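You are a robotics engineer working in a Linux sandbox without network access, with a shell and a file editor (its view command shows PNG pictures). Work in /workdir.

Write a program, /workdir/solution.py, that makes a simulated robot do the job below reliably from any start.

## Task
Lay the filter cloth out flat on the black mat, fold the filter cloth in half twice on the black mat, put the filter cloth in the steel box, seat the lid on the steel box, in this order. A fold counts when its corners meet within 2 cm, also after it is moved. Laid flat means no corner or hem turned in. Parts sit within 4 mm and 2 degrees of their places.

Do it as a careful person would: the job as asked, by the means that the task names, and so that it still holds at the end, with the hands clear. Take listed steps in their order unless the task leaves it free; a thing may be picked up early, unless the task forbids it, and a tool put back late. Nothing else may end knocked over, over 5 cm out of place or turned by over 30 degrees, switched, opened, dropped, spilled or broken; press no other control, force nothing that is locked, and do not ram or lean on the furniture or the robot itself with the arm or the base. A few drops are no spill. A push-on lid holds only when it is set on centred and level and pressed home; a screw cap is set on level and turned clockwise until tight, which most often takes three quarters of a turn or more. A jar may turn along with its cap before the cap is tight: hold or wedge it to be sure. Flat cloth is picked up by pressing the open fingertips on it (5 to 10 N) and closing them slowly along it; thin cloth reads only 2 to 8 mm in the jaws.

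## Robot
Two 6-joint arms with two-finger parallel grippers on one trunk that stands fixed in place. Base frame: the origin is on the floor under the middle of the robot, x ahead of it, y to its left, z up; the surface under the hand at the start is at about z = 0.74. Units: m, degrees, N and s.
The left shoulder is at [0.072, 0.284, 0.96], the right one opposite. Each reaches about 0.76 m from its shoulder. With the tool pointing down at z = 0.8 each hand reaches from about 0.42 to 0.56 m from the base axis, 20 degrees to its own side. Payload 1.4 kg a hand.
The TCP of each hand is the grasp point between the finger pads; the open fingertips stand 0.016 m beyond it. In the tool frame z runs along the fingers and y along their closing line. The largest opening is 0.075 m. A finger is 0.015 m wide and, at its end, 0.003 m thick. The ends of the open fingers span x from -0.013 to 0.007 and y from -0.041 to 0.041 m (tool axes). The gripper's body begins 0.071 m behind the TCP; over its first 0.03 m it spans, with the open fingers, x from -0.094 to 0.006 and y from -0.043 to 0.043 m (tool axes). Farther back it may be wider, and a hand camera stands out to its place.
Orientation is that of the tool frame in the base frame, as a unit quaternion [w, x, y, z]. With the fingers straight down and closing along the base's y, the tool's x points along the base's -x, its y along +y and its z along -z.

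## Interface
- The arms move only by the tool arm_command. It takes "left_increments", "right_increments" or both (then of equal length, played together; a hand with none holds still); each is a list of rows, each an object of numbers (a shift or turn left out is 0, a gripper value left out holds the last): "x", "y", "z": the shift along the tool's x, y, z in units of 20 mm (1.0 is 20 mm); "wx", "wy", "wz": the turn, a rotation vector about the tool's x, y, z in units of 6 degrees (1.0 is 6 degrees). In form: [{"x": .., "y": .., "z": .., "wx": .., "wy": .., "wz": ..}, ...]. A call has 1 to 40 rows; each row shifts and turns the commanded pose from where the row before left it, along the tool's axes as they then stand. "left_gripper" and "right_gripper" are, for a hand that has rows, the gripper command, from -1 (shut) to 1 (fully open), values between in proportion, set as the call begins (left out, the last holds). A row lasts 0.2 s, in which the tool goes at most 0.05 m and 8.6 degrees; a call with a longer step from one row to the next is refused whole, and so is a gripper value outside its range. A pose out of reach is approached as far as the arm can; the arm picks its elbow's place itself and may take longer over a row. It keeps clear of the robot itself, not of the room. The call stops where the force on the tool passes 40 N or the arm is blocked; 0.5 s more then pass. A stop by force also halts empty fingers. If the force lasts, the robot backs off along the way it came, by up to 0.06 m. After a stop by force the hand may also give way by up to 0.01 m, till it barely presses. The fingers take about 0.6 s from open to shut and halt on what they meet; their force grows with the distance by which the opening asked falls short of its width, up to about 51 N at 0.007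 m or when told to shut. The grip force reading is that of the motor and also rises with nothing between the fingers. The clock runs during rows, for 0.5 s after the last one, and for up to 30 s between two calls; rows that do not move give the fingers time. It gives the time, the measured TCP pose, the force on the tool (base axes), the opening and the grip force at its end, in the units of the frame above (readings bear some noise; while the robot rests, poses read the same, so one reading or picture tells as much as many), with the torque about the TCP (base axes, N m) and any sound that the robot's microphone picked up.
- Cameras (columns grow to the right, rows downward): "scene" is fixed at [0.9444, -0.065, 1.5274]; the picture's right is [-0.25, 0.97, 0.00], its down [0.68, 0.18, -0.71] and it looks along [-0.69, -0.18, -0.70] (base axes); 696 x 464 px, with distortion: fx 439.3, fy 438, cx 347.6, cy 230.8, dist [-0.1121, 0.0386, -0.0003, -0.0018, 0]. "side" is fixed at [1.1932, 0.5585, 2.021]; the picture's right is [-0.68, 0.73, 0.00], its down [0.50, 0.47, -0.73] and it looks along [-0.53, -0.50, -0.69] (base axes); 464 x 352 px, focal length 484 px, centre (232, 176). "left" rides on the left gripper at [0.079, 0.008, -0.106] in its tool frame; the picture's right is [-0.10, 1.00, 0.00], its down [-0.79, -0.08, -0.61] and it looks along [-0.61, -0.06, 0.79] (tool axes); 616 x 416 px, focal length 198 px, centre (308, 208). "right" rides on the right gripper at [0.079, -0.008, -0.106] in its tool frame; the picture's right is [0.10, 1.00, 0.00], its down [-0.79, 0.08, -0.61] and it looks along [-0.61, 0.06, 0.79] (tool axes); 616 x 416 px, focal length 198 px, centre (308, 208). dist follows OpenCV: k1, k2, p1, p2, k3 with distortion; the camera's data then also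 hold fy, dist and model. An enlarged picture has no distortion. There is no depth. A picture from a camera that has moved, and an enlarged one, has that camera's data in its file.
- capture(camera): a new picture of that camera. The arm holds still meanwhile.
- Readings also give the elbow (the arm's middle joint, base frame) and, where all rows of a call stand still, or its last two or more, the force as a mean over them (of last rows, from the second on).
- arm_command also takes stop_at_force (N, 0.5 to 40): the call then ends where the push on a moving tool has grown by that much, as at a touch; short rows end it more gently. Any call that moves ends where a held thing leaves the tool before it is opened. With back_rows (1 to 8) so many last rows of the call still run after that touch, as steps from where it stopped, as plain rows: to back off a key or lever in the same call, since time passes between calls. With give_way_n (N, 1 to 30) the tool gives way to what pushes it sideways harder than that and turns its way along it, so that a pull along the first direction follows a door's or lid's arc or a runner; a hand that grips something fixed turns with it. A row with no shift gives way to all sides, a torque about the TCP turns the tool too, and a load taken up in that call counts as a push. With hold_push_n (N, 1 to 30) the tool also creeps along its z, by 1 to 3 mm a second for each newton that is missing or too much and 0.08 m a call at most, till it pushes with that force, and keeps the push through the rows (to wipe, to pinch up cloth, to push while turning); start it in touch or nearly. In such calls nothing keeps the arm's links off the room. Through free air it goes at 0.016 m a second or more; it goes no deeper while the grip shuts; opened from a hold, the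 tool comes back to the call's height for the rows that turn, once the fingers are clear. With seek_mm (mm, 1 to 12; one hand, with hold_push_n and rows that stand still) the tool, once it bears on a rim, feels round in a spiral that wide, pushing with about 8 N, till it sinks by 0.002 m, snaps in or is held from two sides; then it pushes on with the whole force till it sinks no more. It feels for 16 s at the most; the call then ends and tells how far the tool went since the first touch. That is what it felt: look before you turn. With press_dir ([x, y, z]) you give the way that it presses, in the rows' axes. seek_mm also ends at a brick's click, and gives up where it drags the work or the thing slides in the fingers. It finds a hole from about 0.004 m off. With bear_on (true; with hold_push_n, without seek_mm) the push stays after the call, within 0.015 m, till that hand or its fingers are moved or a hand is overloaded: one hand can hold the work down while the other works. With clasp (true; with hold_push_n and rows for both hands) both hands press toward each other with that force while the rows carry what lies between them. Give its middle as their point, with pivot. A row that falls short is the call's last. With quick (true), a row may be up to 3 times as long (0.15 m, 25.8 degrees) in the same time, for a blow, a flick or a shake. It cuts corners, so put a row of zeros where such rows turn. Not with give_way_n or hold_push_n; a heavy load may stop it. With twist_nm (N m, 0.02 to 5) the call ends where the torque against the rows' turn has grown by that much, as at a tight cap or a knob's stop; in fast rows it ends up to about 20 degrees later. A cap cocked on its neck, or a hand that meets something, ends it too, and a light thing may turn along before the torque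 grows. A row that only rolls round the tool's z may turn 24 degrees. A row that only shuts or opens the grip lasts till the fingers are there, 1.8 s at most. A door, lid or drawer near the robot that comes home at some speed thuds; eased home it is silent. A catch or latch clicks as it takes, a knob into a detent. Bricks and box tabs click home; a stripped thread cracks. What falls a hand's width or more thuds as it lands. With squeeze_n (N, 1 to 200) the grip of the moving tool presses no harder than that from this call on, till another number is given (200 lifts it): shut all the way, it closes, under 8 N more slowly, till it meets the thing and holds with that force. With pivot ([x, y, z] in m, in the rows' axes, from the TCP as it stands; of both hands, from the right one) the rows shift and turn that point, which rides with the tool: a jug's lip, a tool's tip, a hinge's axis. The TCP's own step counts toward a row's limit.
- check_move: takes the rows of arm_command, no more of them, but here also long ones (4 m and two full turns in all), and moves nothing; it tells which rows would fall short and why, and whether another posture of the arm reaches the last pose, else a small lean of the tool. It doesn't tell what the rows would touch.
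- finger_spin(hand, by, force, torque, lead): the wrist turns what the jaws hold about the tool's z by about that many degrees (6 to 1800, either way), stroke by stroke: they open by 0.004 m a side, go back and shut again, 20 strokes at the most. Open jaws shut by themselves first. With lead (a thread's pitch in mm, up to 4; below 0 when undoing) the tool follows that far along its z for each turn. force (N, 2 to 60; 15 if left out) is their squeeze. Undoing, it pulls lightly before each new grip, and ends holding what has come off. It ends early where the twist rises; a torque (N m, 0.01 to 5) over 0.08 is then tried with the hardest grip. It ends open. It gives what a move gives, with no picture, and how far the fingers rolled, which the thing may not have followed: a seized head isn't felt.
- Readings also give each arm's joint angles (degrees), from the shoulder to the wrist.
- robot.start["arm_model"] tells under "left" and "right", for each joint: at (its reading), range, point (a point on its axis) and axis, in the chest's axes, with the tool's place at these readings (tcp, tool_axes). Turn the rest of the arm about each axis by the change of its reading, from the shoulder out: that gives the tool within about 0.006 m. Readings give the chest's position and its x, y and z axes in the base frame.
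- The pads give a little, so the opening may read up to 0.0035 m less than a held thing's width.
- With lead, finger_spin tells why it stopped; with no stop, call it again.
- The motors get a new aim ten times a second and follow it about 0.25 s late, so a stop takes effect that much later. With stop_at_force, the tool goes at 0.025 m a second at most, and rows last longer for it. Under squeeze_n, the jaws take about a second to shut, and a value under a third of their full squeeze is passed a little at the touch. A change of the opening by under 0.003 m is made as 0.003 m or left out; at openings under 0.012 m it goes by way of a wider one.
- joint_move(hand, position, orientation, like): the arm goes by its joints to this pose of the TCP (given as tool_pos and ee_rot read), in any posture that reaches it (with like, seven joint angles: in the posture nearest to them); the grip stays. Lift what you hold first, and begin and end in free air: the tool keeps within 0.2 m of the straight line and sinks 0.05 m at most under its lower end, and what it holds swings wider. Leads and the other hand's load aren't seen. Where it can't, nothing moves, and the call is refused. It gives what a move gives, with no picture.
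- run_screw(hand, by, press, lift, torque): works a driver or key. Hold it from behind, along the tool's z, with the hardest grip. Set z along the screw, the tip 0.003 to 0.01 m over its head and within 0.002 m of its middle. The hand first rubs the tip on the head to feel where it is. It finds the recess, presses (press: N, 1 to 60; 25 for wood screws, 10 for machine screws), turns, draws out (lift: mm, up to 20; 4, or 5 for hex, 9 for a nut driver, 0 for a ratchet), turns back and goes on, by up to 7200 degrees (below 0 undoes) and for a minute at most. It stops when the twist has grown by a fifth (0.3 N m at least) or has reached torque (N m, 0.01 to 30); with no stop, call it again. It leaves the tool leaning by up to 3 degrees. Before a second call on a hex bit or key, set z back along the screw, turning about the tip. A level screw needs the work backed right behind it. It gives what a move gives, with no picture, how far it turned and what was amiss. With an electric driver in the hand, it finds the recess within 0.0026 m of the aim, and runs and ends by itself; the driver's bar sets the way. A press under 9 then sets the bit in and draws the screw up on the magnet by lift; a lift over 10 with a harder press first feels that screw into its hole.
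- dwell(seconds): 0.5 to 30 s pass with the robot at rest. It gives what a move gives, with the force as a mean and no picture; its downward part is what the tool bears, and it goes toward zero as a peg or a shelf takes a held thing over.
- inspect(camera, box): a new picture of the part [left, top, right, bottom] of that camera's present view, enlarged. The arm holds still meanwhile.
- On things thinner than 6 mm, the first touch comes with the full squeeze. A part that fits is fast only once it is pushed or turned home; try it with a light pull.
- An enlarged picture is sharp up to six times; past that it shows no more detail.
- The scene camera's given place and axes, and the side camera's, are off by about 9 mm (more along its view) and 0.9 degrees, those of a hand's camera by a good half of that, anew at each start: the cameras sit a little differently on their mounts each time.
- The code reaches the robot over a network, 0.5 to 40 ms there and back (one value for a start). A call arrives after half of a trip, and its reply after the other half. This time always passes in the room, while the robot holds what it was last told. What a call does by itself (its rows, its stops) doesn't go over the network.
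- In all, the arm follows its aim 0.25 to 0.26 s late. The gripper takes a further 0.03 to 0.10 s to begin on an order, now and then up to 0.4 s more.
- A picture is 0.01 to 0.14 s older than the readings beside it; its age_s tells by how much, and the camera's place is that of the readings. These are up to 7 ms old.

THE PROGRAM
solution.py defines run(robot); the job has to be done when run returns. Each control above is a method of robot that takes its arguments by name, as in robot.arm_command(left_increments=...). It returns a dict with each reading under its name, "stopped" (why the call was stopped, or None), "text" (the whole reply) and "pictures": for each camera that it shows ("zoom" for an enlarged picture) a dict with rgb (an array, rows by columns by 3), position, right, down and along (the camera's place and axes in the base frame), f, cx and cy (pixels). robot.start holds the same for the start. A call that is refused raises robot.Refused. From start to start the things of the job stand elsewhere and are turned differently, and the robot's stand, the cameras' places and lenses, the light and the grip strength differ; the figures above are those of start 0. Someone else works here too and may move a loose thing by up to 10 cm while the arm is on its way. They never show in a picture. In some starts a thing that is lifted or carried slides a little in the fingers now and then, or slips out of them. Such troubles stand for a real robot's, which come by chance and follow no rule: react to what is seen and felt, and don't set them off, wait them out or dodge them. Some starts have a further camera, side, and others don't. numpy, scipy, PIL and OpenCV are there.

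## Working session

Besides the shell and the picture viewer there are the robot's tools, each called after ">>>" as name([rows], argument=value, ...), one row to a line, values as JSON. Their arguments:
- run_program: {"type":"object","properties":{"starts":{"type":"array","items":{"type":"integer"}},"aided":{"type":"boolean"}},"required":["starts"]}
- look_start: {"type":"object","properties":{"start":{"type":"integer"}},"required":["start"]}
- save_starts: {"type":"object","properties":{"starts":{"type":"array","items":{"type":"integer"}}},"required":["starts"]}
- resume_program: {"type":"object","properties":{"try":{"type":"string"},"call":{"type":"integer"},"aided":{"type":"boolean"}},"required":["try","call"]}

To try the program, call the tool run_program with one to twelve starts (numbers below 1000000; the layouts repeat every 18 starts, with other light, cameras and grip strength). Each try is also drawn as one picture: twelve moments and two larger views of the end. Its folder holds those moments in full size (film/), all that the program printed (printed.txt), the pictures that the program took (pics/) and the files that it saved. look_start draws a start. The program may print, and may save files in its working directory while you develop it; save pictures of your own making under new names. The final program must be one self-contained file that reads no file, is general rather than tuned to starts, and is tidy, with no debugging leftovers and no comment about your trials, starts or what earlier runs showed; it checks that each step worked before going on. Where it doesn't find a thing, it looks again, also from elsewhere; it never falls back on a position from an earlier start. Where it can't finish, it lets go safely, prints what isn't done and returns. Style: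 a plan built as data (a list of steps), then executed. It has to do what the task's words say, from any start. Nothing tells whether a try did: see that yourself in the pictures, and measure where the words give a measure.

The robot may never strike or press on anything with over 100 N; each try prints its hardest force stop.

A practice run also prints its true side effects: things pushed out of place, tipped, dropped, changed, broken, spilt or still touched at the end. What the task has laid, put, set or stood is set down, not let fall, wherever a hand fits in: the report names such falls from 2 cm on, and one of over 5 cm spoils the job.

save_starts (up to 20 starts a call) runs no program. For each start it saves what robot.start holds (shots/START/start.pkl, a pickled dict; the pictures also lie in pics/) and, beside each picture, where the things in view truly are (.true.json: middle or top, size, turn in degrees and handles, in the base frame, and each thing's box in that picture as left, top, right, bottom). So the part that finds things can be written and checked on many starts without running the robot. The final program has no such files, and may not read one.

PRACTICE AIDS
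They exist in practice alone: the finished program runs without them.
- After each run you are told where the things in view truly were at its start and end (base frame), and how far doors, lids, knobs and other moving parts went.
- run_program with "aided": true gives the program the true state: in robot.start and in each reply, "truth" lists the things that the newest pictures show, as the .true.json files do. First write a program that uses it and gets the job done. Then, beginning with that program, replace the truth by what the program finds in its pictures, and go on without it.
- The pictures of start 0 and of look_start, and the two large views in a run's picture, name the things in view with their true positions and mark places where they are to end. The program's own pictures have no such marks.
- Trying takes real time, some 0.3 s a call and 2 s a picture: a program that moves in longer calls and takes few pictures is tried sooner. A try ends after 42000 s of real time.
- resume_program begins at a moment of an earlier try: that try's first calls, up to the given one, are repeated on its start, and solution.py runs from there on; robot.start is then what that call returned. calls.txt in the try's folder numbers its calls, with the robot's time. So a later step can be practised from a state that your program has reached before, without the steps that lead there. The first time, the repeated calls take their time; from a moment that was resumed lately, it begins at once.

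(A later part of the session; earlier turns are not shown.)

```bash
cd /workdir; cat dev/harness.py; cat dev/build.py
```

```text
# ================= dev harness
import pickle, time, base64, zlib, builtins
np.set_printoptions(precision=3, suppress=True, linewidth=200)
def pack(sv):
    d = dict(sv.__dict__); d['fixed'] = {k: {**v, 'rgb': v['rgb'].shape} for k, v in d['fixed'].items()}
    return pickle.dumps(d)
def unpack(b):
    sv = Survey.__new__(Survey); sv.__dict__.update(pickle.loads(b))
    sv.fixed = {k: {**v, 'rgb': np.zeros(v['rgb'], np.uint8)} for k, v in sv.fixed.items()}
    return sv
class Spy:
    def __init__(s, robot, n=0):
        s.robot, s.start, s.Refused, s.n, s.log, s.rig, s.extra, s.truth, s.t = robot, robot.start, robot.Refused, n, [], None, None, robot.start.get('truth'), 0
        s.states = {}
    def __getattr__(s, name):
        f = getattr(s.robot, name)
        def g(**k):
            if s.rig is not None:
                s.states[s.n] = dict(survey=pack(s.rig.survey), hands=[dict(aim=s.aims[i], goal=h.goal, load=s.loads[i], opening=h.opening) for i, h in enumerate(s.rig.hands)])
            r = f(**k); s.n += 1; s.t = r.get('time_s', s.t)
            if s.rig is not None: s.aims = [h.aim.copy() for h in s.rig.hands]; s.loads = [h.load.copy() for h in s.rig.hands]
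            if r.get('truth'): s.truth = r['truth']
            s.log.append(dict(n=s.n, name=name, args=k, reply=dict(r), x=None if s.rig is None else s.rig.survey.x.copy(), aims=getattr(s, 'aims', None)))
            if name == 'arm_command':
                odd = [l for l in r['text'].split('\n') if not l.startswith(('left_', 'right_', 'chest', 'time_s', 'truth', 'stops so far')) and 'joints allow' not in l]
                if odd: note('!!', ' '.join(odd)[:130])
            return r
        return g
    def attach(s, rig):
        s.rig = rig; s.aims = [h.aim.copy() for h in rig.hands]; s.loads = [h.load.copy() for h in rig.hands]
    def thing(s, name):
        return next((t for t in s.truth if t['name'] == name), None)
    def save(s):
        if s.rig is not None:
            s.states[s.n] = dict(survey=pack(s.rig.survey), hands=[dict(aim=h.aim, goal=h.goal, load=h.load, opening=h.opening) for h in s.rig.hands])
        for e in s.log:
            for p in e['reply'].get('pictures', {}).values():
                if not isinstance(p['rgb'], bytes): p['rgb'] = cv2.imencode('.jpg', p['rgb'][:, :, ::-1], [cv2.IMWRITE_JPEG_QUALITY, 91, cv2.IMWRITE_JPEG_SAMPLING_FACTOR, cv2.IMWRITE_JPEG_SAMPLING_FACTOR_444])[1].tobytes()
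        pickle.dump(dict(log=s.log, states=s.states, start=s.start, extra=dict(mat=s.mat, more=s.extra)), open('log.pkl', 'wb'))
def dev_rig(robot):
    if RESUME is None:
        spy = Spy(robot); survey = start_survey(spy); rig = Rig(spy, survey); spy.attach(rig)
        spy.mat = spy.thing('black mat') if spy.truth else None
        return spy, rig, False
    R = pickle.loads(zlib.decompress(base64.b64decode(RESUME)))
    def off(r): return abs(r[2]['time_s'] - robot.start.get('time_s', r[2]['time_s'])) + norm(np.subtract(r[2]['right_tool_pos'], robot.start.get('right_tool_pos', r[2]['right_tool_pos'])))
    n, st, start = min(R, key=off)
    spy = Spy(robot, n); survey = unpack(st['survey'])
    spy.start = {**start, **{k: v for k, v in robot.start.items()}, 'truth': start['truth']}; spy.mat = start.get('mat'); spy.truth = start['truth']
    rig = Rig(spy, survey)
    for h, d in zip(rig.hands, st['hands']): h.__dict__.update(d)
    spy.attach(rig)
    return spy, rig, True
def to_mat(spy, p):
    m = spy.mat; p = np.array(p, float)
    return (p - [m['top'][0], m['top'][1], 0]) @ about_z(rad(m['yaw'] + 90))
SPY = []
def note(*a):
    with open('notes.txt', 'a') as f: builtins.print(f'[{SPY[0].n} {SPY[0].t:.0f}s]' if SPY else '', *[(x * 1e3).round().astype(int).tolist() if isinstance(x, np.ndarray) else f'{x:.3f}' if isinstance(x, float) else x for x in a], file=f)
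def say(spy, *a): note(*a)
def stage(tag, scoops=None, margin=None):
    spy = SPY[0]; rig = spy.rig; n0 = spy.n
    if scoops:
        if margin: rig.fixed_views([s.hand.tip for s in scoops], margin)
        elif spy.truth: [spy.inspect(camera=s.hand.name,box=[238,140,378,234]) for s in scoops]
    T = next((t for e in spy.log[::-1][:(spy.n - n0 if scoops else 7)] for t in e['reply'].get('truth') or [] if t['name'] == 'filter cloth'), None)
    if T is None: return note('==', tag, *[f'w{s.hand.width * 1e4:.0f}' for s in scoops or []])
    C = to_mat(spy, T['own_corners'])
    if not scoops: return note('==', tag, 'open', T['lies_open'], 'top', T['top_z'], C - [0, 0, MAT_Z], 'D', np.sort([norm(C[i] - C[j]) for i in range(4) for j in range(i)]))
    if margin:
        a, b = [s.hand.tip for s in scoops]; u = unit(np.r_[(a - b)[:2], 0]); F = np.array([np.cross(u, UP), u, UP]).T; m = (a + b) / 2
        L = (C - [m[0], m[1], MAT_Z]) @ F
        return note('  ', tag, 'tips z', np.array([a[2], b[2]]) - MAT_Z, 'span', norm(a - b), 'w', [round(s.hand.width * 1e4) for s in scoops], 'corners(fwd,left,z)', L[np.lexsort((L[:, 0], L[:, 1] < 0))], 'D', np.sort([norm(C[i] - C[j]) for i in range(4) for j in range(i)]))
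    out = []
    for s in scoops:
        t, A = s.hand.pose(); k = np.argsort(norm(C - t, axis=1))[:s.layers]
        out += [f'{s.hand.name[0]} w{s.hand.width * 1e4:.0f} z{(t[2] - MAT_Z) * 1e3:.0f} pinch {(s.pinch - s.xy) @ s.inward * 1e3:.0f} tool', (C[k] - t) @ A]
    note('  ', tag, *out)
def run(robot):
    spy, rig, resumed = dev_rig(robot); SPY[:] = [spy]
    try: experiment(spy, rig, resumed)
    except Exception:
        import traceback; note(traceback.format_exc())
    spy.save()
# build.py exp.py [run_dir call]...  -> dev solution ; build.py final -> final solution
import sys,glob,pickle,base64,zlib
src=''.join(open(f).read() for f in sorted(glob.glob('/workdir/src/[a-y]_*.py')))
if sys.argv[1]=='final':
    out=''.join(l for l in (src+open('/workdir/src/z_run.py').read()).splitlines(True) if not l.lstrip().startswith(('note(','stage(','stage_')))
else:
    res=None
    if len(sys.argv)>2:
        R=[]
        for run,n in zip(sys.argv[2::2],map(int,sys.argv[3::2])):
            D=pickle.load(open(f'/workdir/runs/{run}/log.pkl','rb'))
            st={k:v for k,v in D['start'].items() if k not in('pictures','text')}; T={t['name']:t for t in st.get('truth') or []}
            for e in D['log']:
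                if e['n']<=n: st.update({k:v for k,v in e['reply'].items() if k not in('pictures','text')}); T.update({t['name']:t for t in e['reply'].get('truth') or []})
            st['truth']=list(T.values())
            if 'mat' not in st: st['mat']=next((t for t in D['start'].get('truth',[]) if t['name']=='black mat'),None)
            R.append((n,D['states'][n],st))
        res=base64.b64encode(zlib.compress(pickle.dumps(R))).decode()
    out=src+open('/workdir/dev/harness.py').read()+f'RESUME={res!r}\n'+open('/workdir/dev/xl.py').read()+open('/workdir/dev/xc.py').read()+open('/workdir/dev/xs.py').read()+open(sys.argv[1]).read()
compile(out,'s','exec');open('/workdir/solution.py','w').write(out)
```

```bash
cd /workdir; cat dev/an60.py; cat dev/an86.py; python3 dev/an86.py 033 034 035 036 2>&1 | tail -80
```

```text
# corner history in layer order (NB NT FT FB), frame: out along the loose corner's diagonal, lateral (toward robot), z
import sys,re,numpy as np
np.set_printoptions(linewidth=220)
for run in sys.argv[1:]:
    tag=''; order=None; F=None; side=1; drag=''
    for l in open(f'/workdir/runs/{run}/notes.txt'):
        if '####' in l: tag=l.split('#### ')[1].strip(); continue
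        m=re.search(r' limp .* hem (-?1)',l)
        if m:
            side=int(m[1]); near=F[:,0]<F[:,0].mean(); bottom=(F[:,1]-F[:,1].mean())*side<0
            order=[int(np.flatnonzero((near==a)&(bottom==b))[0]) for a,b in((1,1),(1,0),(0,0),(0,1))]
            print('##',run,'flat z',F[order,2].astype(int),'nb'+'SW'[order[0]%2],'hem',side,'dD %.0f'%(np.linalg.norm((F[0]-F[2])[:2])-np.linalg.norm((F[1]-F[3])[:2])),l.split('limp')[1].split('hem')[0])
        m=re.search(r'DRAG (\S+)|(pressed|dragged) (\[.*?\])',l)
        if m: drag+=' '+(m[1] or m[3])
        m=re.search(r'LEFT pic(\d+) share (\S+) missed (\w+)',l)
        if m and (m[3]=='True' or float(m[2])>.085): print('     LEFT',m[1],m[2],m[3])
        m=re.search(r'(== area|snap \w+).*?(\[\[.*?\]\])',l)
        if not m: continue
        kind,C,n=m[1],np.array(eval(m[2]),float),l.split(']')[0][1:]
        if tag.startswith('fold the cloth in half ') and 'again' not in tag and order:
            print(f'  {n:9} F1  {kind[:9]:9} top-bottom (ahead,out,z) near',((C[order[1]]-C[order[0]])*[1,side,1]).astype(int),'far',((C[order[2]]-C[order[3]])*[1,side,1]).astype(int),'z',C[order,2].astype(int),drag if kind[0]=='=' else '')
            if kind[0]=='=': drag=''
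        elif order and (tag.startswith('fold the cloth in half again') or tag.startswith('put') or tag.startswith('seat')) and kind[:6] not in('snap e','snap 4'):
            P=C[order]; u=np.array([-1,side])/2**.5; v=np.array([-1,-side])/2**.5; Q=P[:,:2]-P[:,:2].mean(0)
            D=max(np.linalg.norm(a-b) for a in P for b in P); Dxy=max(np.linalg.norm((a-b)[:2]) for a in P for b in P)
            print(f'  {n:9}',{'f':'F2 ','p':'BOX','s':'LID'}[tag[0]],f'{kind:9}','out',(Q@u).round().astype(int),'lat',(Q@v).round().astype(int),'z',P[:,2].astype(int),f'D {D:.0f} xy {Dxy:.0f}')
        if kind[0]=='=': F=C
# F1 / F2 / box errors by parity, all runs
import sys,re,numpy as np,glob
R=[]
for f in sorted(sum((glob.glob(f'/workdir/runs/{p}*/notes.txt') for p in sys.argv[1:]),[])):
    prev=None; tag=''; order=None; row=None
    for l in open(f):
        if '####' in l: tag=l.split('#### ')[1].strip()
        m=re.search(r'== area [\d.]+ open ([\d.]+).*?(\[\[.*?\]\])',l)
        if not m: continue
        C=np.array(eval(m[2]),float); o=float(m[1])
        if prev and prev[0]>.96 and .47<o<.55 and 'spread' not in tag:
            F=prev[1]; near=F[:,0]<F[:,0].mean(); side=np.sign(C[:,1].mean()-F[:,1].mean()); bottom=(F[:,1]-F[:,1].mean())*side<0
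            try: order=[int(np.flatnonzero((near==a)&(bottom==b))[0]) for a,b in((1,1),(1,0),(0,0),(0,1))]
            except IndexError: continue
            row=['SW'[order[0]%2],f.split('/')[3][1:3]+f.split('start')[1].split('/')[0],f'{side:+.0f}',str(((C[order[1]]-C[order[0]])[:2]*[1,side]).astype(int))+str(((C[order[2]]-C[order[3]])[:2]*[1,side]).astype(int))]; R.append(row)
        elif row and len(row)<6 and 'spread' not in tag:
            P=C[order]; u=np.array([-1,side])/2**.5; v=np.array([-1,-side])/2**.5
            if P[:,1].mean()<-.2e3 or len(row)==5: u=P[:,:2].mean(0)-[-100,-317] if abs(P[:,:2].mean(0)-[-100,-317]).max()<103 else u; u=np.sign(u)/2**.5; v=np.array([-u[1],u[0]])*side
            Q=P[:,:2]-P[:,:2].mean(0); D=max(np.linalg.norm(a-b) for a in P for b in P)
            row.append(f'o{(Q@u).round().astype(int)} l{(Q@v).round().astype(int)} D{D:.0f}' if D<60 else 'X')
        prev=(o,C)
for r in sorted(R):
    if len(r)>4 and (r[4]!='X' or r[0]=='W'): print(*r[:4],'|',' | '.join(r[4:]))
S 3330 -1 [7 3][ 9 -3] | o[ 2  0  7 -9] l[ 8 -2  3 -9] D21 | o[-8 -7 14  1] l[ 10   1   1 -12] D25
S 3332 +1 [10 11][5 4] | o[-1 -3  7 -4] l[15 -2 -6 -7] D22
S 3437 +1 [1 7][ 2 14] | o[  2   5   6 -13] l[ 9 -3 -5  0] D19 | o[ 2 -3  4 -3] l[ 5 -3 -5  3] D18
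S 3449 -1 [ 8 -2][ 6 -3] | o[  6   0   4 -10] l[  4 -10   8  -3] D19 | o[ 3 -5  5 -3] l[ -1 -10  14  -2] D26
S 3453 +1 [4 1][ 0 -3] | o[ 1 -1  7 -7] l[ 7 -2  1 -6] D18 | o[-4 -5  6  2] l[ 8 -5  2 -5] D15
S 3555 -1 [12  0][ 2 -1] | o[ 10   1   5 -15] l[ -1 -13  11   4] D29 | o[ 4 -4  1 -1] l[ -2 -10   5   7] D27
S 3556 +1 [7 0][5 0] | o[-1 -2  8 -4] l[ 6 -5  4 -4] D15 | o[-19  -4  15   8] l[  9  -3   4 -10] D34
S 3557 +1 [23 -5][ 3 -6] | o[  4  -5  11 -10] l[ 4 -8  6 -2] D23 | o[-13  -4  16   1] l[11 -5  3 -8] D30
S 3561 -1 [ 4 -3][-3 -4] | o[  5   2   7 -13] l[-3 -8  8  3] D24 | o[ 6 -4  6 -8] l[  4 -11   5   2] D21
S 3562 -1 [11  6][ 6 -3] | o[-2 -6 11 -3] l[12 -6  4 -9] D23 | o[ 2 -7  6 -1] l[ 15  -4   2 -13] D28
S 3566 +1 [24 -2][ 5 -5] | o[  7  -5  12 -14] l[  6 -11  10  -5] D32 | o[-2 -3 13 -8] l[  2 -11  10  -1] D28
S 3568 +1 [8 4][ 6 -7] | o[ 1 -2  8 -6] l[ 10  -3   4 -10] D24 | o[ 2 -2  2 -2] l[  9   2   3 -14] D25
S 3571 -1 [9 8][ 5 -1] | o[ 0 -1  9 -8] l[ 9 -5  1 -5] D23 | o[-19  -2  15   6] l[ 11  -1   1 -12] D36
S 3676 +1 [6 6][ 7 -2] | o[-5 -4 10 -1] l[ 3 -3  5 -5] D16 | o[-3 -7  8  2] l[ 8 -1  2 -9] D18
S 3680 -1 [6 5][ 4 -5] | o[-2 -2 10 -6] l[ 2 -4  5 -3] D20 | o[-26  -4  18  12] l[  4   1   4 -10] D44
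S 3684 -1 [12  9][ 8 -1] | o[-2 -4  8 -2] l[ 6 -4  6 -8] D18 | o[ 1 -7  7 -1] l[ 13  -2   4 -15] D28
S 3688 +1 [10  8][ 5 -5] | o[-2 -2 10 -5] l[12 -4  0 -8] D21 | o[ 1 -7  9 -3] l[ 7 -4  4 -6] D20
W 3319 +1 [1 7][ 0 -3] | o[ 4  6 -4 -5] l[ 7 -6  2 -4] D18 | o[-15   3   7   5] l[  4 -10   7  -1] D25
W 3325 -1 [-7  5][-9 12] | o[ 3  8 -1 -9] l[ 3  1 -9  6] D19 | o[-4  6 -2 -1] l[  7  -2 -10   5] D17
W 3327 -1 [-16  16][-12   7] | o[-7 14  1 -7] l[  5   3 -10   2] D23 | o[-27   0  13  14] l[ 5  4 -7 -3] D43
W 3328 -1 [3 0][-5 -1] | o[ 11   8  -8 -11] l[ 2 -2 -4  3] D29 | o[-2 13 -9 -3] l[ 4  1 -3 -2] D23
W 3331 +1 [5 8][-3 -9] | o[ 2  4 -4 -3] l[ 8 -5  0 -4] D15 | o[-2  2  0  0] l[ 11   3  -1 -12] D24
W 3333 +1 [-12  20][ 0 -4] | X | X
W 3335 -1 [3 3][ -6 -10] | o[ 4  4  0 -7] l[ 1 -7  6  0] D15 | o[-14   6   8  -1] l[ 6 -5  1 -1] D23
W 3441 -1 [-3  3][-10   4] | X | X
W 3445 -1 [-5  6][-6  8] | X | X
W 3448 -1 [ -8 -20][-20  -4] | o[ 3 -3  1 -1] l[ -4  16 -14   2] D31 | o[ 5 -8  2  0] l[-8 18 -7 -2] D29
```

```bash
cd /workdir; cat dev/an77.py; python3 dev/an77.py 036 | head -120
```

```text
import sys,re,numpy as np,glob
R=[]
for f in sorted(sum((glob.glob(f'/workdir/runs/{p}*/notes.txt') for p in sys.argv[1:]),[])):
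    for l in open(f):
        m=re.search(r'TIP (\d+) 4 (\[.*?\]) (\[.*?\]) own (\d) in (\S+) z (\S+) blunt (\S+) (\[.*?\])',l)
        if m:
            w=eval(m[8]); R.append((float(m[5]),float(m[6]),float(m[7]),np.median(w) if w else 99,int(m[4])%2,eval(m[2])[0]<0,f.split('/')[3][4:]+':'+m[1]))
R.sort()
print(len(R))
for lo,hi in((-9,2),(2,5),(5,8)):
    S=[r for r in R if lo<=r[0]<hi]; print(lo,hi,len(S),'blunt pct',np.percentile([r[2] for r in S],[50,90,97,100]).round(1),'width pct',np.percentile([r[3] for r in S],[50,90,97,100]).round(1))
print(' | '.join(f"{r[0]:.0f} z{r[1]:.0f} b{r[2]:.0f} w{r[3]:.0f} {'SW'[r[4]]}{'fn'[r[5]]}" for r in R if r[0]>=5))
240
-9 2 131 blunt pct [ 2.2  4.2  5.6 24.2] width pct [1.5 4.5 5.5 6.5]
2 5 36 blunt pct [ 5.4  7.3  8.2 13.3] width pct [ 2.5  4.2  6.4 10. ]
5 8 35 blunt pct [ 8.9 12.3 13.4 16. ] width pct [ 3.5  8.9 10.5 11. ]
5 z10 b10 w4 Wn | 5 z1 b6 w3 Sn | 6 z10 b8 w3 Wf | 6 z7 b8 w2 Wf | 6 z7 b8 w2 Wf | 6 z10 b16 w2 Wn | 6 z3 b8 w2 Wn | 6 z10 b10 w4 Wn | 6 z12 b10 w6 Wf | 6 z1 b9 w2 Sn | 6 z10 b12 w5 Wn | 6 z10 b12 w5 Wn | 7 z4 b11 w4 Wn | 7 z7 b9 w4 Wn | 7 z1 b8 w2 Sn | 7 z2 b9 w3 Wn | 7 z1 b6 w11 Wn | 7 z9 b9 w4 Wf | 7 z9 b11 w4 Sn | 7 z10 b11 w6 Wn | 7 z7 b12 w2 Wn | 7 z11 b12 w7 Wn | 7 z1 b8 w3 Wf | 7 z1 b8 w4 Wf | 7 z7 b11 w2 Wn | 7 z7 b13 w1 Wn | 7 z9 b10 w4 Wf | 7 z12 b11 w6 Wf | 7 z8 b10 w3 Wn | 8 z14 b7 w8 Wn | 8 z1 b6 w10 Wn | 8 z1 b8 w10 Wn | 8 z1 b5 w10 Wn | 8 z11 b13 w6 Wn | 8 z10 b8 w3 Wn | 8 z8 b10 w2 Wn | 8 z9 b10 w4 Wf | 9 z9 b3 w7 Wn | 9 z9 b12 w4 Wn | 9 z12 b12 w6 Wf | 10 z1 b5 w10 Wn | 10 z1 b7 w10 Wn | 10 z8 b6 w10 Wn | 10 z10 b20 w2 Wf | 11 z8 b7 w8 Wn | 11 z9 b8 w6 Wf | 11 z10 b20 w2 Wf | 11 z8 b12 w4 Wf | 11 z9 b9 w6 Wf | 11 z1 b13 w8 Wn | 11 z10 b20 w2 Wf | 11 z10 b9 w10 Wn | 12 z7 b8 w10 Wn | 12 z7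 b7 w10 Wn | 12 z1 b13 w9 Wn | 12 z9 b6 w7 Wn | 13 z8 b9 w9 Wn | 13 z7 b20 w12 Wn | 13 z1 b16 w13 Wn | 14 z7 b10 w10 Wn | 14 z7 b15 w6 Wn | 14 z14 b19 w6 Sn | 15 z11 b6 w6 Wn | 15 z9 b9 w8 Wn | 15 z9 b10 w10 Wn | 15 z8 b12 w10 Wn | 16 z8 b10 w10 Wn | 16 z14 b22 w7 Sn | 16 z11 b21 w10 Wn | 17 z11 b10 w3 Wn | 17 z8 b18 w10 Wn | 18 z12 b13 w12 Wn | 20 z13 b12 w8 Wn
```

```bash
cd /workdir; cat src/d_motion.py
```

```text
# ---------------------------------------------------------------- motion

JOINT_SIGNS = {'left': np.array([-1, 1, 1, 1, 1, 1]), 'right': np.array([1, 1, 1, 1, -1, -1])}
JOINT_STIFFNESS = np.array([80., 80, 80, 10, 10, 10])
JOINT_EASE = np.array([1, 1, 1, 0.5, 0.3, 0.3])
OPEN = 0.075
ROW_TIME = 0.2
GRIPPER_BALLS = np.array([[-0.044, 0, -0.12, 0.04], [-0.066, 0, -0.085, 0.045], [-0.022, 0, -0.085, 0.045],
                          [0.04, 0, -0.105, 0.014], [0.085, 0, -0.112, 0.021], [-0.02, 0, -0.045, 0.032],
                          [-0.008, 0, -0.015, 0.02], [-0.003, 0, 0.005, 0.012]])
PLATE = np.array([[-0.09, -0.432, 0.795], [0.161, 0.432, 0.858]])
PLATE_MARGINS = np.array([0.017, 0.015, 0.017, 0.017, 0.034, 0.035, 0.015, 0.016, 0.038, 0.038, 0.048])
ARM_GAP = 0.02


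def grip_axes(facing, tilt=0.0, tilt_heading=None):
    """Tool axes with the camera looking along facing, and the fingers tilted toward tilt_heading."""
    toward = facing if tilt_heading is None else tilt_heading
    return turn(-tilt * np.r_[left_of(direction(toward)), 0]) @ about_z(facing) @ FINGERS_DOWN


def gap_between(balls, others):
    return (norm(balls[:, None, :3] - others[:, :3], axis=2) - balls[:, 3:] - others[:, 3]).min()


def tip_jacobian(q):
    def tip(angles):
        tcp, axes = chain(angles)[3:]
        return tcp + axes @ TCP_TO_TIP
    return np.array([(tip(q + 1e-4 * e) - tip(q)) / 1e-4 for e in np.eye(6)]).T


class Hand:
    """One arm, addressed by the true pose of the point between its fingertips."""

    def __init__(self, name, survey, start, obstacles):
        self.name, self.survey, self.obstacles = name, survey, obstacles
        self.read(start)
        self.aim = self.q.copy()
        self.goal = self.q.copy()
        self.load, self.support, self.burden = np.zeros(6), np.zeros(6), 0.0
        self.opening, self.astray = OPEN, False

    def read(self, reply):
        angles = np.array(reply[self.name + '_joint angles'])[[0, 1, 3, 4, 5, 6]]
        self.q = rad(angles - [0, 0, 0, 0, 90, 0]) * JOINT_SIGNS[self.name]
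        self.width = reply[self.name + '_grip_width']
        self.force = self.survey.stand()[1] @ reply[self.name + '_wrist_force']

    @property
    def foot(self):
        return self.survey.foot_pose(self.name)[0]

    def pose(self, q=None):
        tcp, axes = self.survey.tool_pose(self.name, self.q if q is None else q)
        return tcp + axes @ TCP_TO_TIP, axes

    @property
    def tip(self):
        return self.pose()[0]

    def joints(self, tip, axes):
        return self.survey.joints_for(self.name, tip - axes @ TCP_TO_TIP, axes)

    def crowding(self, q):
        """How far each part of the hand intrudes on the room kept round the robot, the table and the things on it."""
        balls = self.balls(q)[-11:]
        shift, swing = self.survey.stand()
        centres = (balls[:, :3] - shift) @ swing
        gaps = [norm(centres - np.clip(centres, *PLATE), axis=1) - balls[:, 3] - PLATE_MARGINS,
                norm(balls[3:, :2] - self.foot[:2], axis=1) - balls[3:, 3] - 0.07,
                balls[:-3, 2] - balls[:-3, 3] - MAT_Z - 0.015]
        gaps += [thing.gaps(balls[:-2]) - 0.013 for thing in self.obstacles.values()]
        return np.maximum(-np.concatenate(gaps), 0)

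    def can_take(self, q, intrusion=0.0):
        return joint_room(q) > rad(2) and self.crowding(q).max() <= intrusion

    def reach(self, tip, axes, guess=None, hinge=None):
        """Joint angles that put the fingertips there, the axes turned as little as need be, and that about the hinge."""
        def misfit(q):
            place, actual = self.pose(q)
            error = turn_vector(actual @ axes.T)
            error = error if hinge is None else error - 0.7 * (error @ hinge) * hinge
            return np.r_[(place - tip) / 0.0005, error / rad(10), self.crowding(q) / 0.001]

        low, high = JOINT_LOW + rad(2), JOINT_HIGH - rad(2)
        q = self.joints(tip, axes)
        guess = q if guess is None else guess
        if self.can_take(q) and abs(q[5] - guess[5]) < np.pi:
            return q
        return least_squares(misfit, np.clip(guess, low + 0.01, high - 0.01), bounds=(low, high), ftol=1e-3,
                             max_nfev=60).x

    def shifted(self, q, tip):
        """Joint angles near these that bring the fingertips to this place nearby."""
        for _ in range(3):
            slopes = self.survey.foot_pose(self.name)[1] @ tip_jacobian(q) * JOINT_EASE
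            step = slopes.T @ np.linalg.solve(slopes @ slopes.T + 1e-4 * np.eye(3), tip - self.pose(q)[0])
            q = np.clip(q + JOINT_EASE * step, JOINT_LOW - rad(2), JOINT_HIGH + rad(2))
        return q

    def outward(self, xy):
        return heading(np.asarray(xy)[:2] - self.foot[:2])

    def balls(self, q=None):
        """Balls (x, y, z, radius) that cover the arm; the last eight are the hand."""
        q = (self.q if q is None else q) + self.survey.x[self.survey.part[self.name]][:6]
        elbow, joint, wrist, tcp, axes = chain(q)
        motor = wrist + 0.055 * np.cross(about_z(q[0])[:, 1], unit(joint - wrist))
        centres = np.vstack([np.linspace(0 * elbow, elbow, 6), np.linspace(elbow, joint, 6), wrist, motor,
                             tcp + GRIPPER_BALLS[:, :3] @ axes.T])
        foot, lean = self.survey.foot_pose(self.name)
        return np.c_[foot + centres @ lean.T, np.r_[np.full(14, 0.042), GRIPPER_BALLS[:, 3]]]

    def fingers(self, q, opening):
        """Balls that cover the fingers at this opening."""
        tip, axes = self.pose(q)
        return np.array([np.r_[tip + axes @ [x, side * (opening / 2 + y), z], radius] for side in (1, -1)
                         for x, y, z, radius in ((0, 0, -0.006, 0.008), (-0.004, 0.002, -0.024, 0.012),
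                                                 (-0.01, 0.004, -0.045, 0.018))])

    def bearing(self, force, q=None):
        """The joint offsets with which the fingertips exert this force."""
        return tip_jacobian(self.q if q is None else q).T @ (self.survey.stand()[1].T @ force) / JOINT_STIFFNESS

    def aims_along(self, path, load):
        """Joint aims that make the sticking joints follow the path, bear the hand's burden and end with this load."""
        usual = stiction(self.q)
        lead = np.clip(self.aim - self.q - self.load - self.support, -1.8 * usual, 1.8 * usual)
        ways = first_ways = np.sign(lead)
        surplus = np.maximum(np.abs(lead) - usual, -rad(0.15)) * (np.abs(lead) > 0.6 * usual) * (not self.load.any())
        driven, last, aims = np.zeros(6, bool), self.q, []
        for k, q in enumerate(path):
            moves, presses = np.abs(q - last) > rad(0.1), np.abs(load) > 0.5 * usual
            ways = np.where(presses, np.sign(load), np.where(moves, np.sign(q - last), ways))
            driven, last = driven | moves | presses, np.where(moves, q, last)
            kept = (ways == first_ways) * (np.abs(q - self.q) < rad(15)) * ~presses
            lead = lead + driven * np.clip(ways * (stiction(q) + kept * surplus) - lead, -rad(1.6), rad(1.6))
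            share = min((k + 1) / max(len(path) - 1, 1), 1)
            self.support = self.bearing(self.burden * UP, q) if self.burden else np.zeros(6)
            aims.append(q + lead + self.support + self.load + share * (load - self.load))
        return aims


def row_between(before, after):
    """The row that leads from one set of joint angles to another."""
    (tcp, axes), (next_tcp, next_axes) = chain(before)[3:], chain(after)[3:]
    numbers = np.r_[axes.T @ (next_tcp - tcp) / 0.02, turn_vector(axes.T @ next_axes) / rad(6)]
    return dict(zip(('x', 'y', 'z', 'wx', 'wy', 'wz'), numbers.tolist()))


def row_length(before, after):
    """That row's share of the longest step allowed."""
    numbers = list(row_between(before, after).values())
    return max(norm(numbers[:3]) * 0.02 / 0.049, norm(numbers[3:]) * 6 / 8.4)


def short_steps(before, after):
    """The way between two sets of joint angles for each hand, cut into steps that a row can make."""
    parts = int(np.ceil(max(row_length(a, b) for a, b in zip(before, after))))
    if parts <= 1:
        return [after]
    stops = np.linspace(before, after, parts + 1)
    return [step for a, b in zip(stops, stops[1:]) for step in short_steps(a, b)]


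def paced(path):
    """The path (steps by hands by joints), slowed where it is fast and eased in and out."""
    lengths = np.array([max(max(row_length(a, b) for a, b in zip(before, after)), np.abs(after - before).max() / rad(13))
                        for before, after in zip(path, path[1:])])
    gone = np.cumsum(lengths) - lengths / 2
    allowed = np.minimum(np.sqrt(0.04 + np.minimum(0.5 * gone, 0.22 * (lengths.sum() - gone))), 0.86)
    times = np.r_[0, np.cumsum(np.maximum(lengths / allowed, 1))]
    return interp1d(times, path, axis=0)(np.linspace(0, times[-1], int(np.ceil(times[-1] - 0.01)) + 1))


class Rig:
    """Both arms and all cameras."""

    def __init__(self, robot, survey):
        self.robot, self.survey, self.obstacles, self.time = robot, survey, {}, 0.0
        self.left, self.right = self.hands = [Hand(name, survey, robot.start, self.obstacles) for name in HANDS]

    def other(self, hand):
        return self.right if hand is self.left else self.left

    def hidden(self, view):
        """Where the robot may stand between the camera and the table."""
        mask = np.uint8(~view.clear_of_gripper())
        shift, swing = self.survey.stand()
        plate = np.array([[x, y, z] for x in np.linspace(*PLATE[:, 0], 3) for y in np.linspace(*PLATE[:, 1], 9)
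                          for z in PLATE[:, 2]]) @ swing.T + shift
        plate = plate[(plate - view.place) @ view.axes[:, 2] > 0.05]
        if len(plate):
            cv2.fillConvexPoly(mask, cv2.convexHull(np.int32(view.project(plate))), 1)
        for hand in self.hands:
            for ball in hand.balls()[:0 if hand.name == view.camera else None]:
                depth = (ball[:3] - view.place) @ view.axes[:, 2]
                if depth > 0.1:
                    radius = (ball[3] + 0.022) * view.focal[0] * norm(ball[:3] - view.place) / depth ** 2
                    cv2.circle(mask, tuple(int(n) for n in view.project(ball[:3])), int(radius), 1, -1)
        return mask > 0

    def read(self, reply):
        for hand in self.hands:
            hand.read(reply)
        self.time = reply['time_s']
        return reply

    def anchor(self, hand):
        """Make the pose where the hand is its commanded pose, which is unknown after a row fell short."""
        q = hand.q.copy()
        tcp, axes = chain(q)[3:]
        angles = np.degrees(q * JOINT_SIGNS[hand.name]) + [0, 0, 0, 0, 90, 0]
        with suppress(self.robot.Refused):
            self.read(self.robot.joint_move(hand=hand.name, position=(self.survey.foot[hand.name] + tcp).tolist(),
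                                            orientation=np.roll(Rotation.from_matrix(axes).as_quat(), 1).tolist(),
                                            like=np.insert(angles, 2, 0).tolist()))
            hand.aim, hand.astray = q, False
        note('anchor', hand.name, not hand.astray)

    def command(self, steps, **arguments):
        """One call that leads the hands' aims through these steps; its reply, and the number of rows that ran."""
        for hand, aims in steps.items():
            arguments[hand.name + '_increments'] = [row_between(a, b) for a, b in zip([hand.aim] + aims, aims)]
        reply = self.read(self.robot.arm_command(**arguments))
        short = dict(re.findall(r'(\w+) hand out of reach.*?row (\d+)', reply['text'])) if len(steps) == 2 else {}
        count = min([len(aims)] + [int(row) for row in short.values()])
        for hand, aims in steps.items():
            hand.aim, hand.astray = aims[count - 1], hand.astray or hand.name in short
            if reply['stopped']:
                hand.aim, hand.goal, hand.astray = hand.q.copy(), hand.q.copy(), False
                hand.load, hand.support = np.zeros(6), np.zeros(6)
            adrift = hand.opening > 0 and np.abs(hand.aim - hand.q - hand.load).max() > rad(4)
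            if (hand.astray or adrift) and hand.tip[2] > MAT_Z + 0.025:
                self.anchor(hand)
        return reply, count

    def set_jaws(self, openings):
        for hand, opening in openings.items():
            hand.opening = opening
        return {hand.name + '_gripper': float(2 * opening / OPEN - 1) for hand, opening in openings.items()}

    def play(self, paths, openings=None, loads=None, **options):
        """Run joint paths of equal length; False if the robot stopped short of their end."""
        hands, aims = list(paths), []
        path = paced(np.stack([[hand.q] + list(paths[hand]) for hand in hands], 1))
        for k, hand in enumerate(hands):
            load = (loads or {}).get(hand, np.zeros(6))
            aims.append(hand.aims_along(list(path[1:, k]) + [path[-1, k]], load))
            hand.goal, hand.load = path[-1, k], load
        steps = [np.array([hand.aim for hand in hands])]
        for step in np.stack(aims, 1):
            steps += short_steps(steps[-1], step)
        steps, jaws, setbacks = steps[1:], self.set_jaws(openings or {}), 0
        while steps:
            chunk = (short_steps(np.array([hand.aim for hand in hands]), steps[0]) + steps[1:])
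            reply, count = self.command({hand: [step[k] for step in chunk[:40]] for k, hand in enumerate(hands)},
                                        **jaws, **options)
            setbacks += count < len(chunk[:40])
            if reply['stopped'] or 'meet the other arm' in reply['text'] or setbacks > 3:
                return False
            steps, jaws = chunk[count:], {}
        return True

    def skirt(self, before, after, depth=3):
        """The step from one set of joint angles to the next, with more stops where it would cut close by something."""
        middle = {hand: (before[hand] + q) / 2 for hand, q in after.items()}
        cutting = [hand for hand, q in middle.items() if hand.crowding(q).max() > 0.007]
        if not cutting or not depth:
            return [after]
        for hand in cutting:
            place = (hand.pose(before[hand])[0] + hand.pose(after[hand])[0]) / 2
            middle[hand] = hand.reach(place, hand.pose(middle[hand])[1], middle[hand])
        if any(hand.crowding(middle[hand]).max() > 0.007 for hand in cutting):
            return [after]
        return self.skirt(before, middle, depth - 1) + self.skirt(middle, after, depth - 1)

    def trace(self, routes, speed, rows=1, arcs=False):
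        """Joint paths that lead the fingertips in step through lists of joint angles, straight or round the shoulder."""
        steps = [{hand: hand.q for hand in routes}]
        stops = {hand: [(hand.pose(q)[0], q) for q in [hand.q] + route] for hand, route in routes.items()}
        for k in range(len(next(iter(routes.values())))):
            legs = {hand: stop[k] + stop[k + 1] for hand, stop in stops.items()}
            count = max(max(norm(end - tip) / (speed * ROW_TIME), np.abs(end_q - q).max() / rad(12))
                        for tip, q, end, end_q in legs.values())
            for share in np.linspace(0, 1, max(int(np.ceil(count)), rows) + 1)[1:]:
                step = {}
                for hand, (tip, q, end, end_q) in legs.items():
                    place = tip + share * (end - tip)
                    if arcs:
                        radii = norm(np.array([tip, end])[:, :2] - hand.foot[:2], axis=1)
                        place[:2] = hand.foot[:2] + np.interp(share, [0, 1], radii) * direction(hand.outward(place))
                    step[hand] = hand.shifted(q + share * (end_q - q), place)
                    if share < 1 and hand.crowding(step[hand]).max() > 0.003:
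                        step[hand] = hand.reach(place, hand.pose(step[hand])[1], step[hand])
                steps += self.skirt(steps[-1], step)
        return {hand: [step[hand] for step in steps[1:]] for hand in routes}

    def line(self, routes, speed=0.2, rows=1, **extras):
        return self.play(self.trace(routes, speed, rows), **extras)

    def swing(self, goals, **extras):
        """Go to these joint angles by the shortest way."""
        count = int(max(np.abs(q - hand.q).max() / rad(12) for hand, q in goals.items())) + 2
        return self.play({hand: np.linspace(hand.q, q, count)[1:] for hand, q in goals.items()}, **extras)

    def travel(self, goals, **extras):
        """Go through free air to these joint angles, one hand waiting for the other where they would meet."""
        paths = self.trace({hand: [q] for hand, q in goals.items()}, 0.25, arcs=True)
        count = len(next(iter(paths.values())))
        balls = [[hand.balls(q) for q in [hand.q] + paths.get(hand, [hand.q] * count)] for hand in self.hands]

        def steps(wait):
            return np.clip(np.arange(count + abs(wait) + 1)[:, None] - np.maximum([wait, -wait], 0), 0, count)

        def gap(wait):
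            return min(gap_between(balls[0][i], balls[1][j]) for i, j in steps(wait))

        wait = max((0, -count // 2, count // 2, -count, count), key=lambda wait: min(gap(wait), ARM_GAP))
        return self.play({hand: [([hand.q] + paths[hand])[k] for k in ks[1:]]
                          for hand, ks in zip(self.hands, steps(wait).T) if hand in goals}, **extras)

    def settle(self, hands, within=0.003, tries=2):
        """Nudge the joints until the fingertips rest where they were last sent."""
        for _ in range(tries):
            astray = [hand for hand in hands if norm(hand.tip - hand.pose(hand.goal)[0]) > within]
            if astray:
                self.play({hand: [hand.goal] for hand in astray})

    def grip(self, openings, rows=2, **options):
        """Set the fingers' openings while the arms keep their aim."""
        self.command({hand: [hand.aim] * rows for hand in openings}, **self.set_jaws(openings), **options)

    def rest(self, seconds):
        self.read(self.robot.dwell(seconds=seconds))

    def look(self, camera):
        """A new picture; that of a hand camera is fitted to the mat."""
        for pause in (0, 1.0):
            if pause:
                self.rest(pause)
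            view = self.survey.view(camera, self.robot.capture(camera=camera)['pictures'][camera])
            view.registered = camera not in HANDS or self.survey.register(view)
            if view.registered:
                break
        view.hidden = self.hidden(view)
        return view

    def glance(self, hand):
        """A new picture of a hand's camera, placed by the arm's readings alone."""
        return self.survey.view(hand.name, self.robot.capture(camera=hand.name)['pictures'][hand.name])

    def zoom(self, view, points, margin=0.0):
        """An enlarged picture, from where the view was taken, of the part round these points."""
        spots = np.array([point + margin * np.array([x, y, 0]) for point in points for x in (-1, 1) for y in (-1, 1)])
        pixels, size = view.project(spots), np.array(view.rgb.shape[1::-1])
        span = size * np.clip((np.ptp(pixels, axis=0) / size).max(), 1 / 6, 1)
        corner = np.clip((pixels.min(0) + pixels.max(0) - span) / 2, 0, size - span)
        box = [int(n) for n in np.r_[corner, corner + span]]
        close = self.survey.view(view.camera, self.robot.inspect(camera=view.camera, box=box)['pictures']['zoom'])
        close.place, close.axes = view.place, view.axes
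        close.hidden = self.hidden(close)
        return close

    def fixed_views(self, points, margin=0.0):
        """Enlarged pictures of these points from the cameras that stand in the room."""
        return [self.zoom(self.survey.view(*start), points, margin) for start in self.survey.fixed.items()]

    def close_views(self, hands, points, margin):
        """Enlarged pictures of these points from the cameras in the room and those of these hands."""
        return self.fixed_views(points, margin) + [self.zoom(self.look(hand.name), points, margin) for hand in hands]
```

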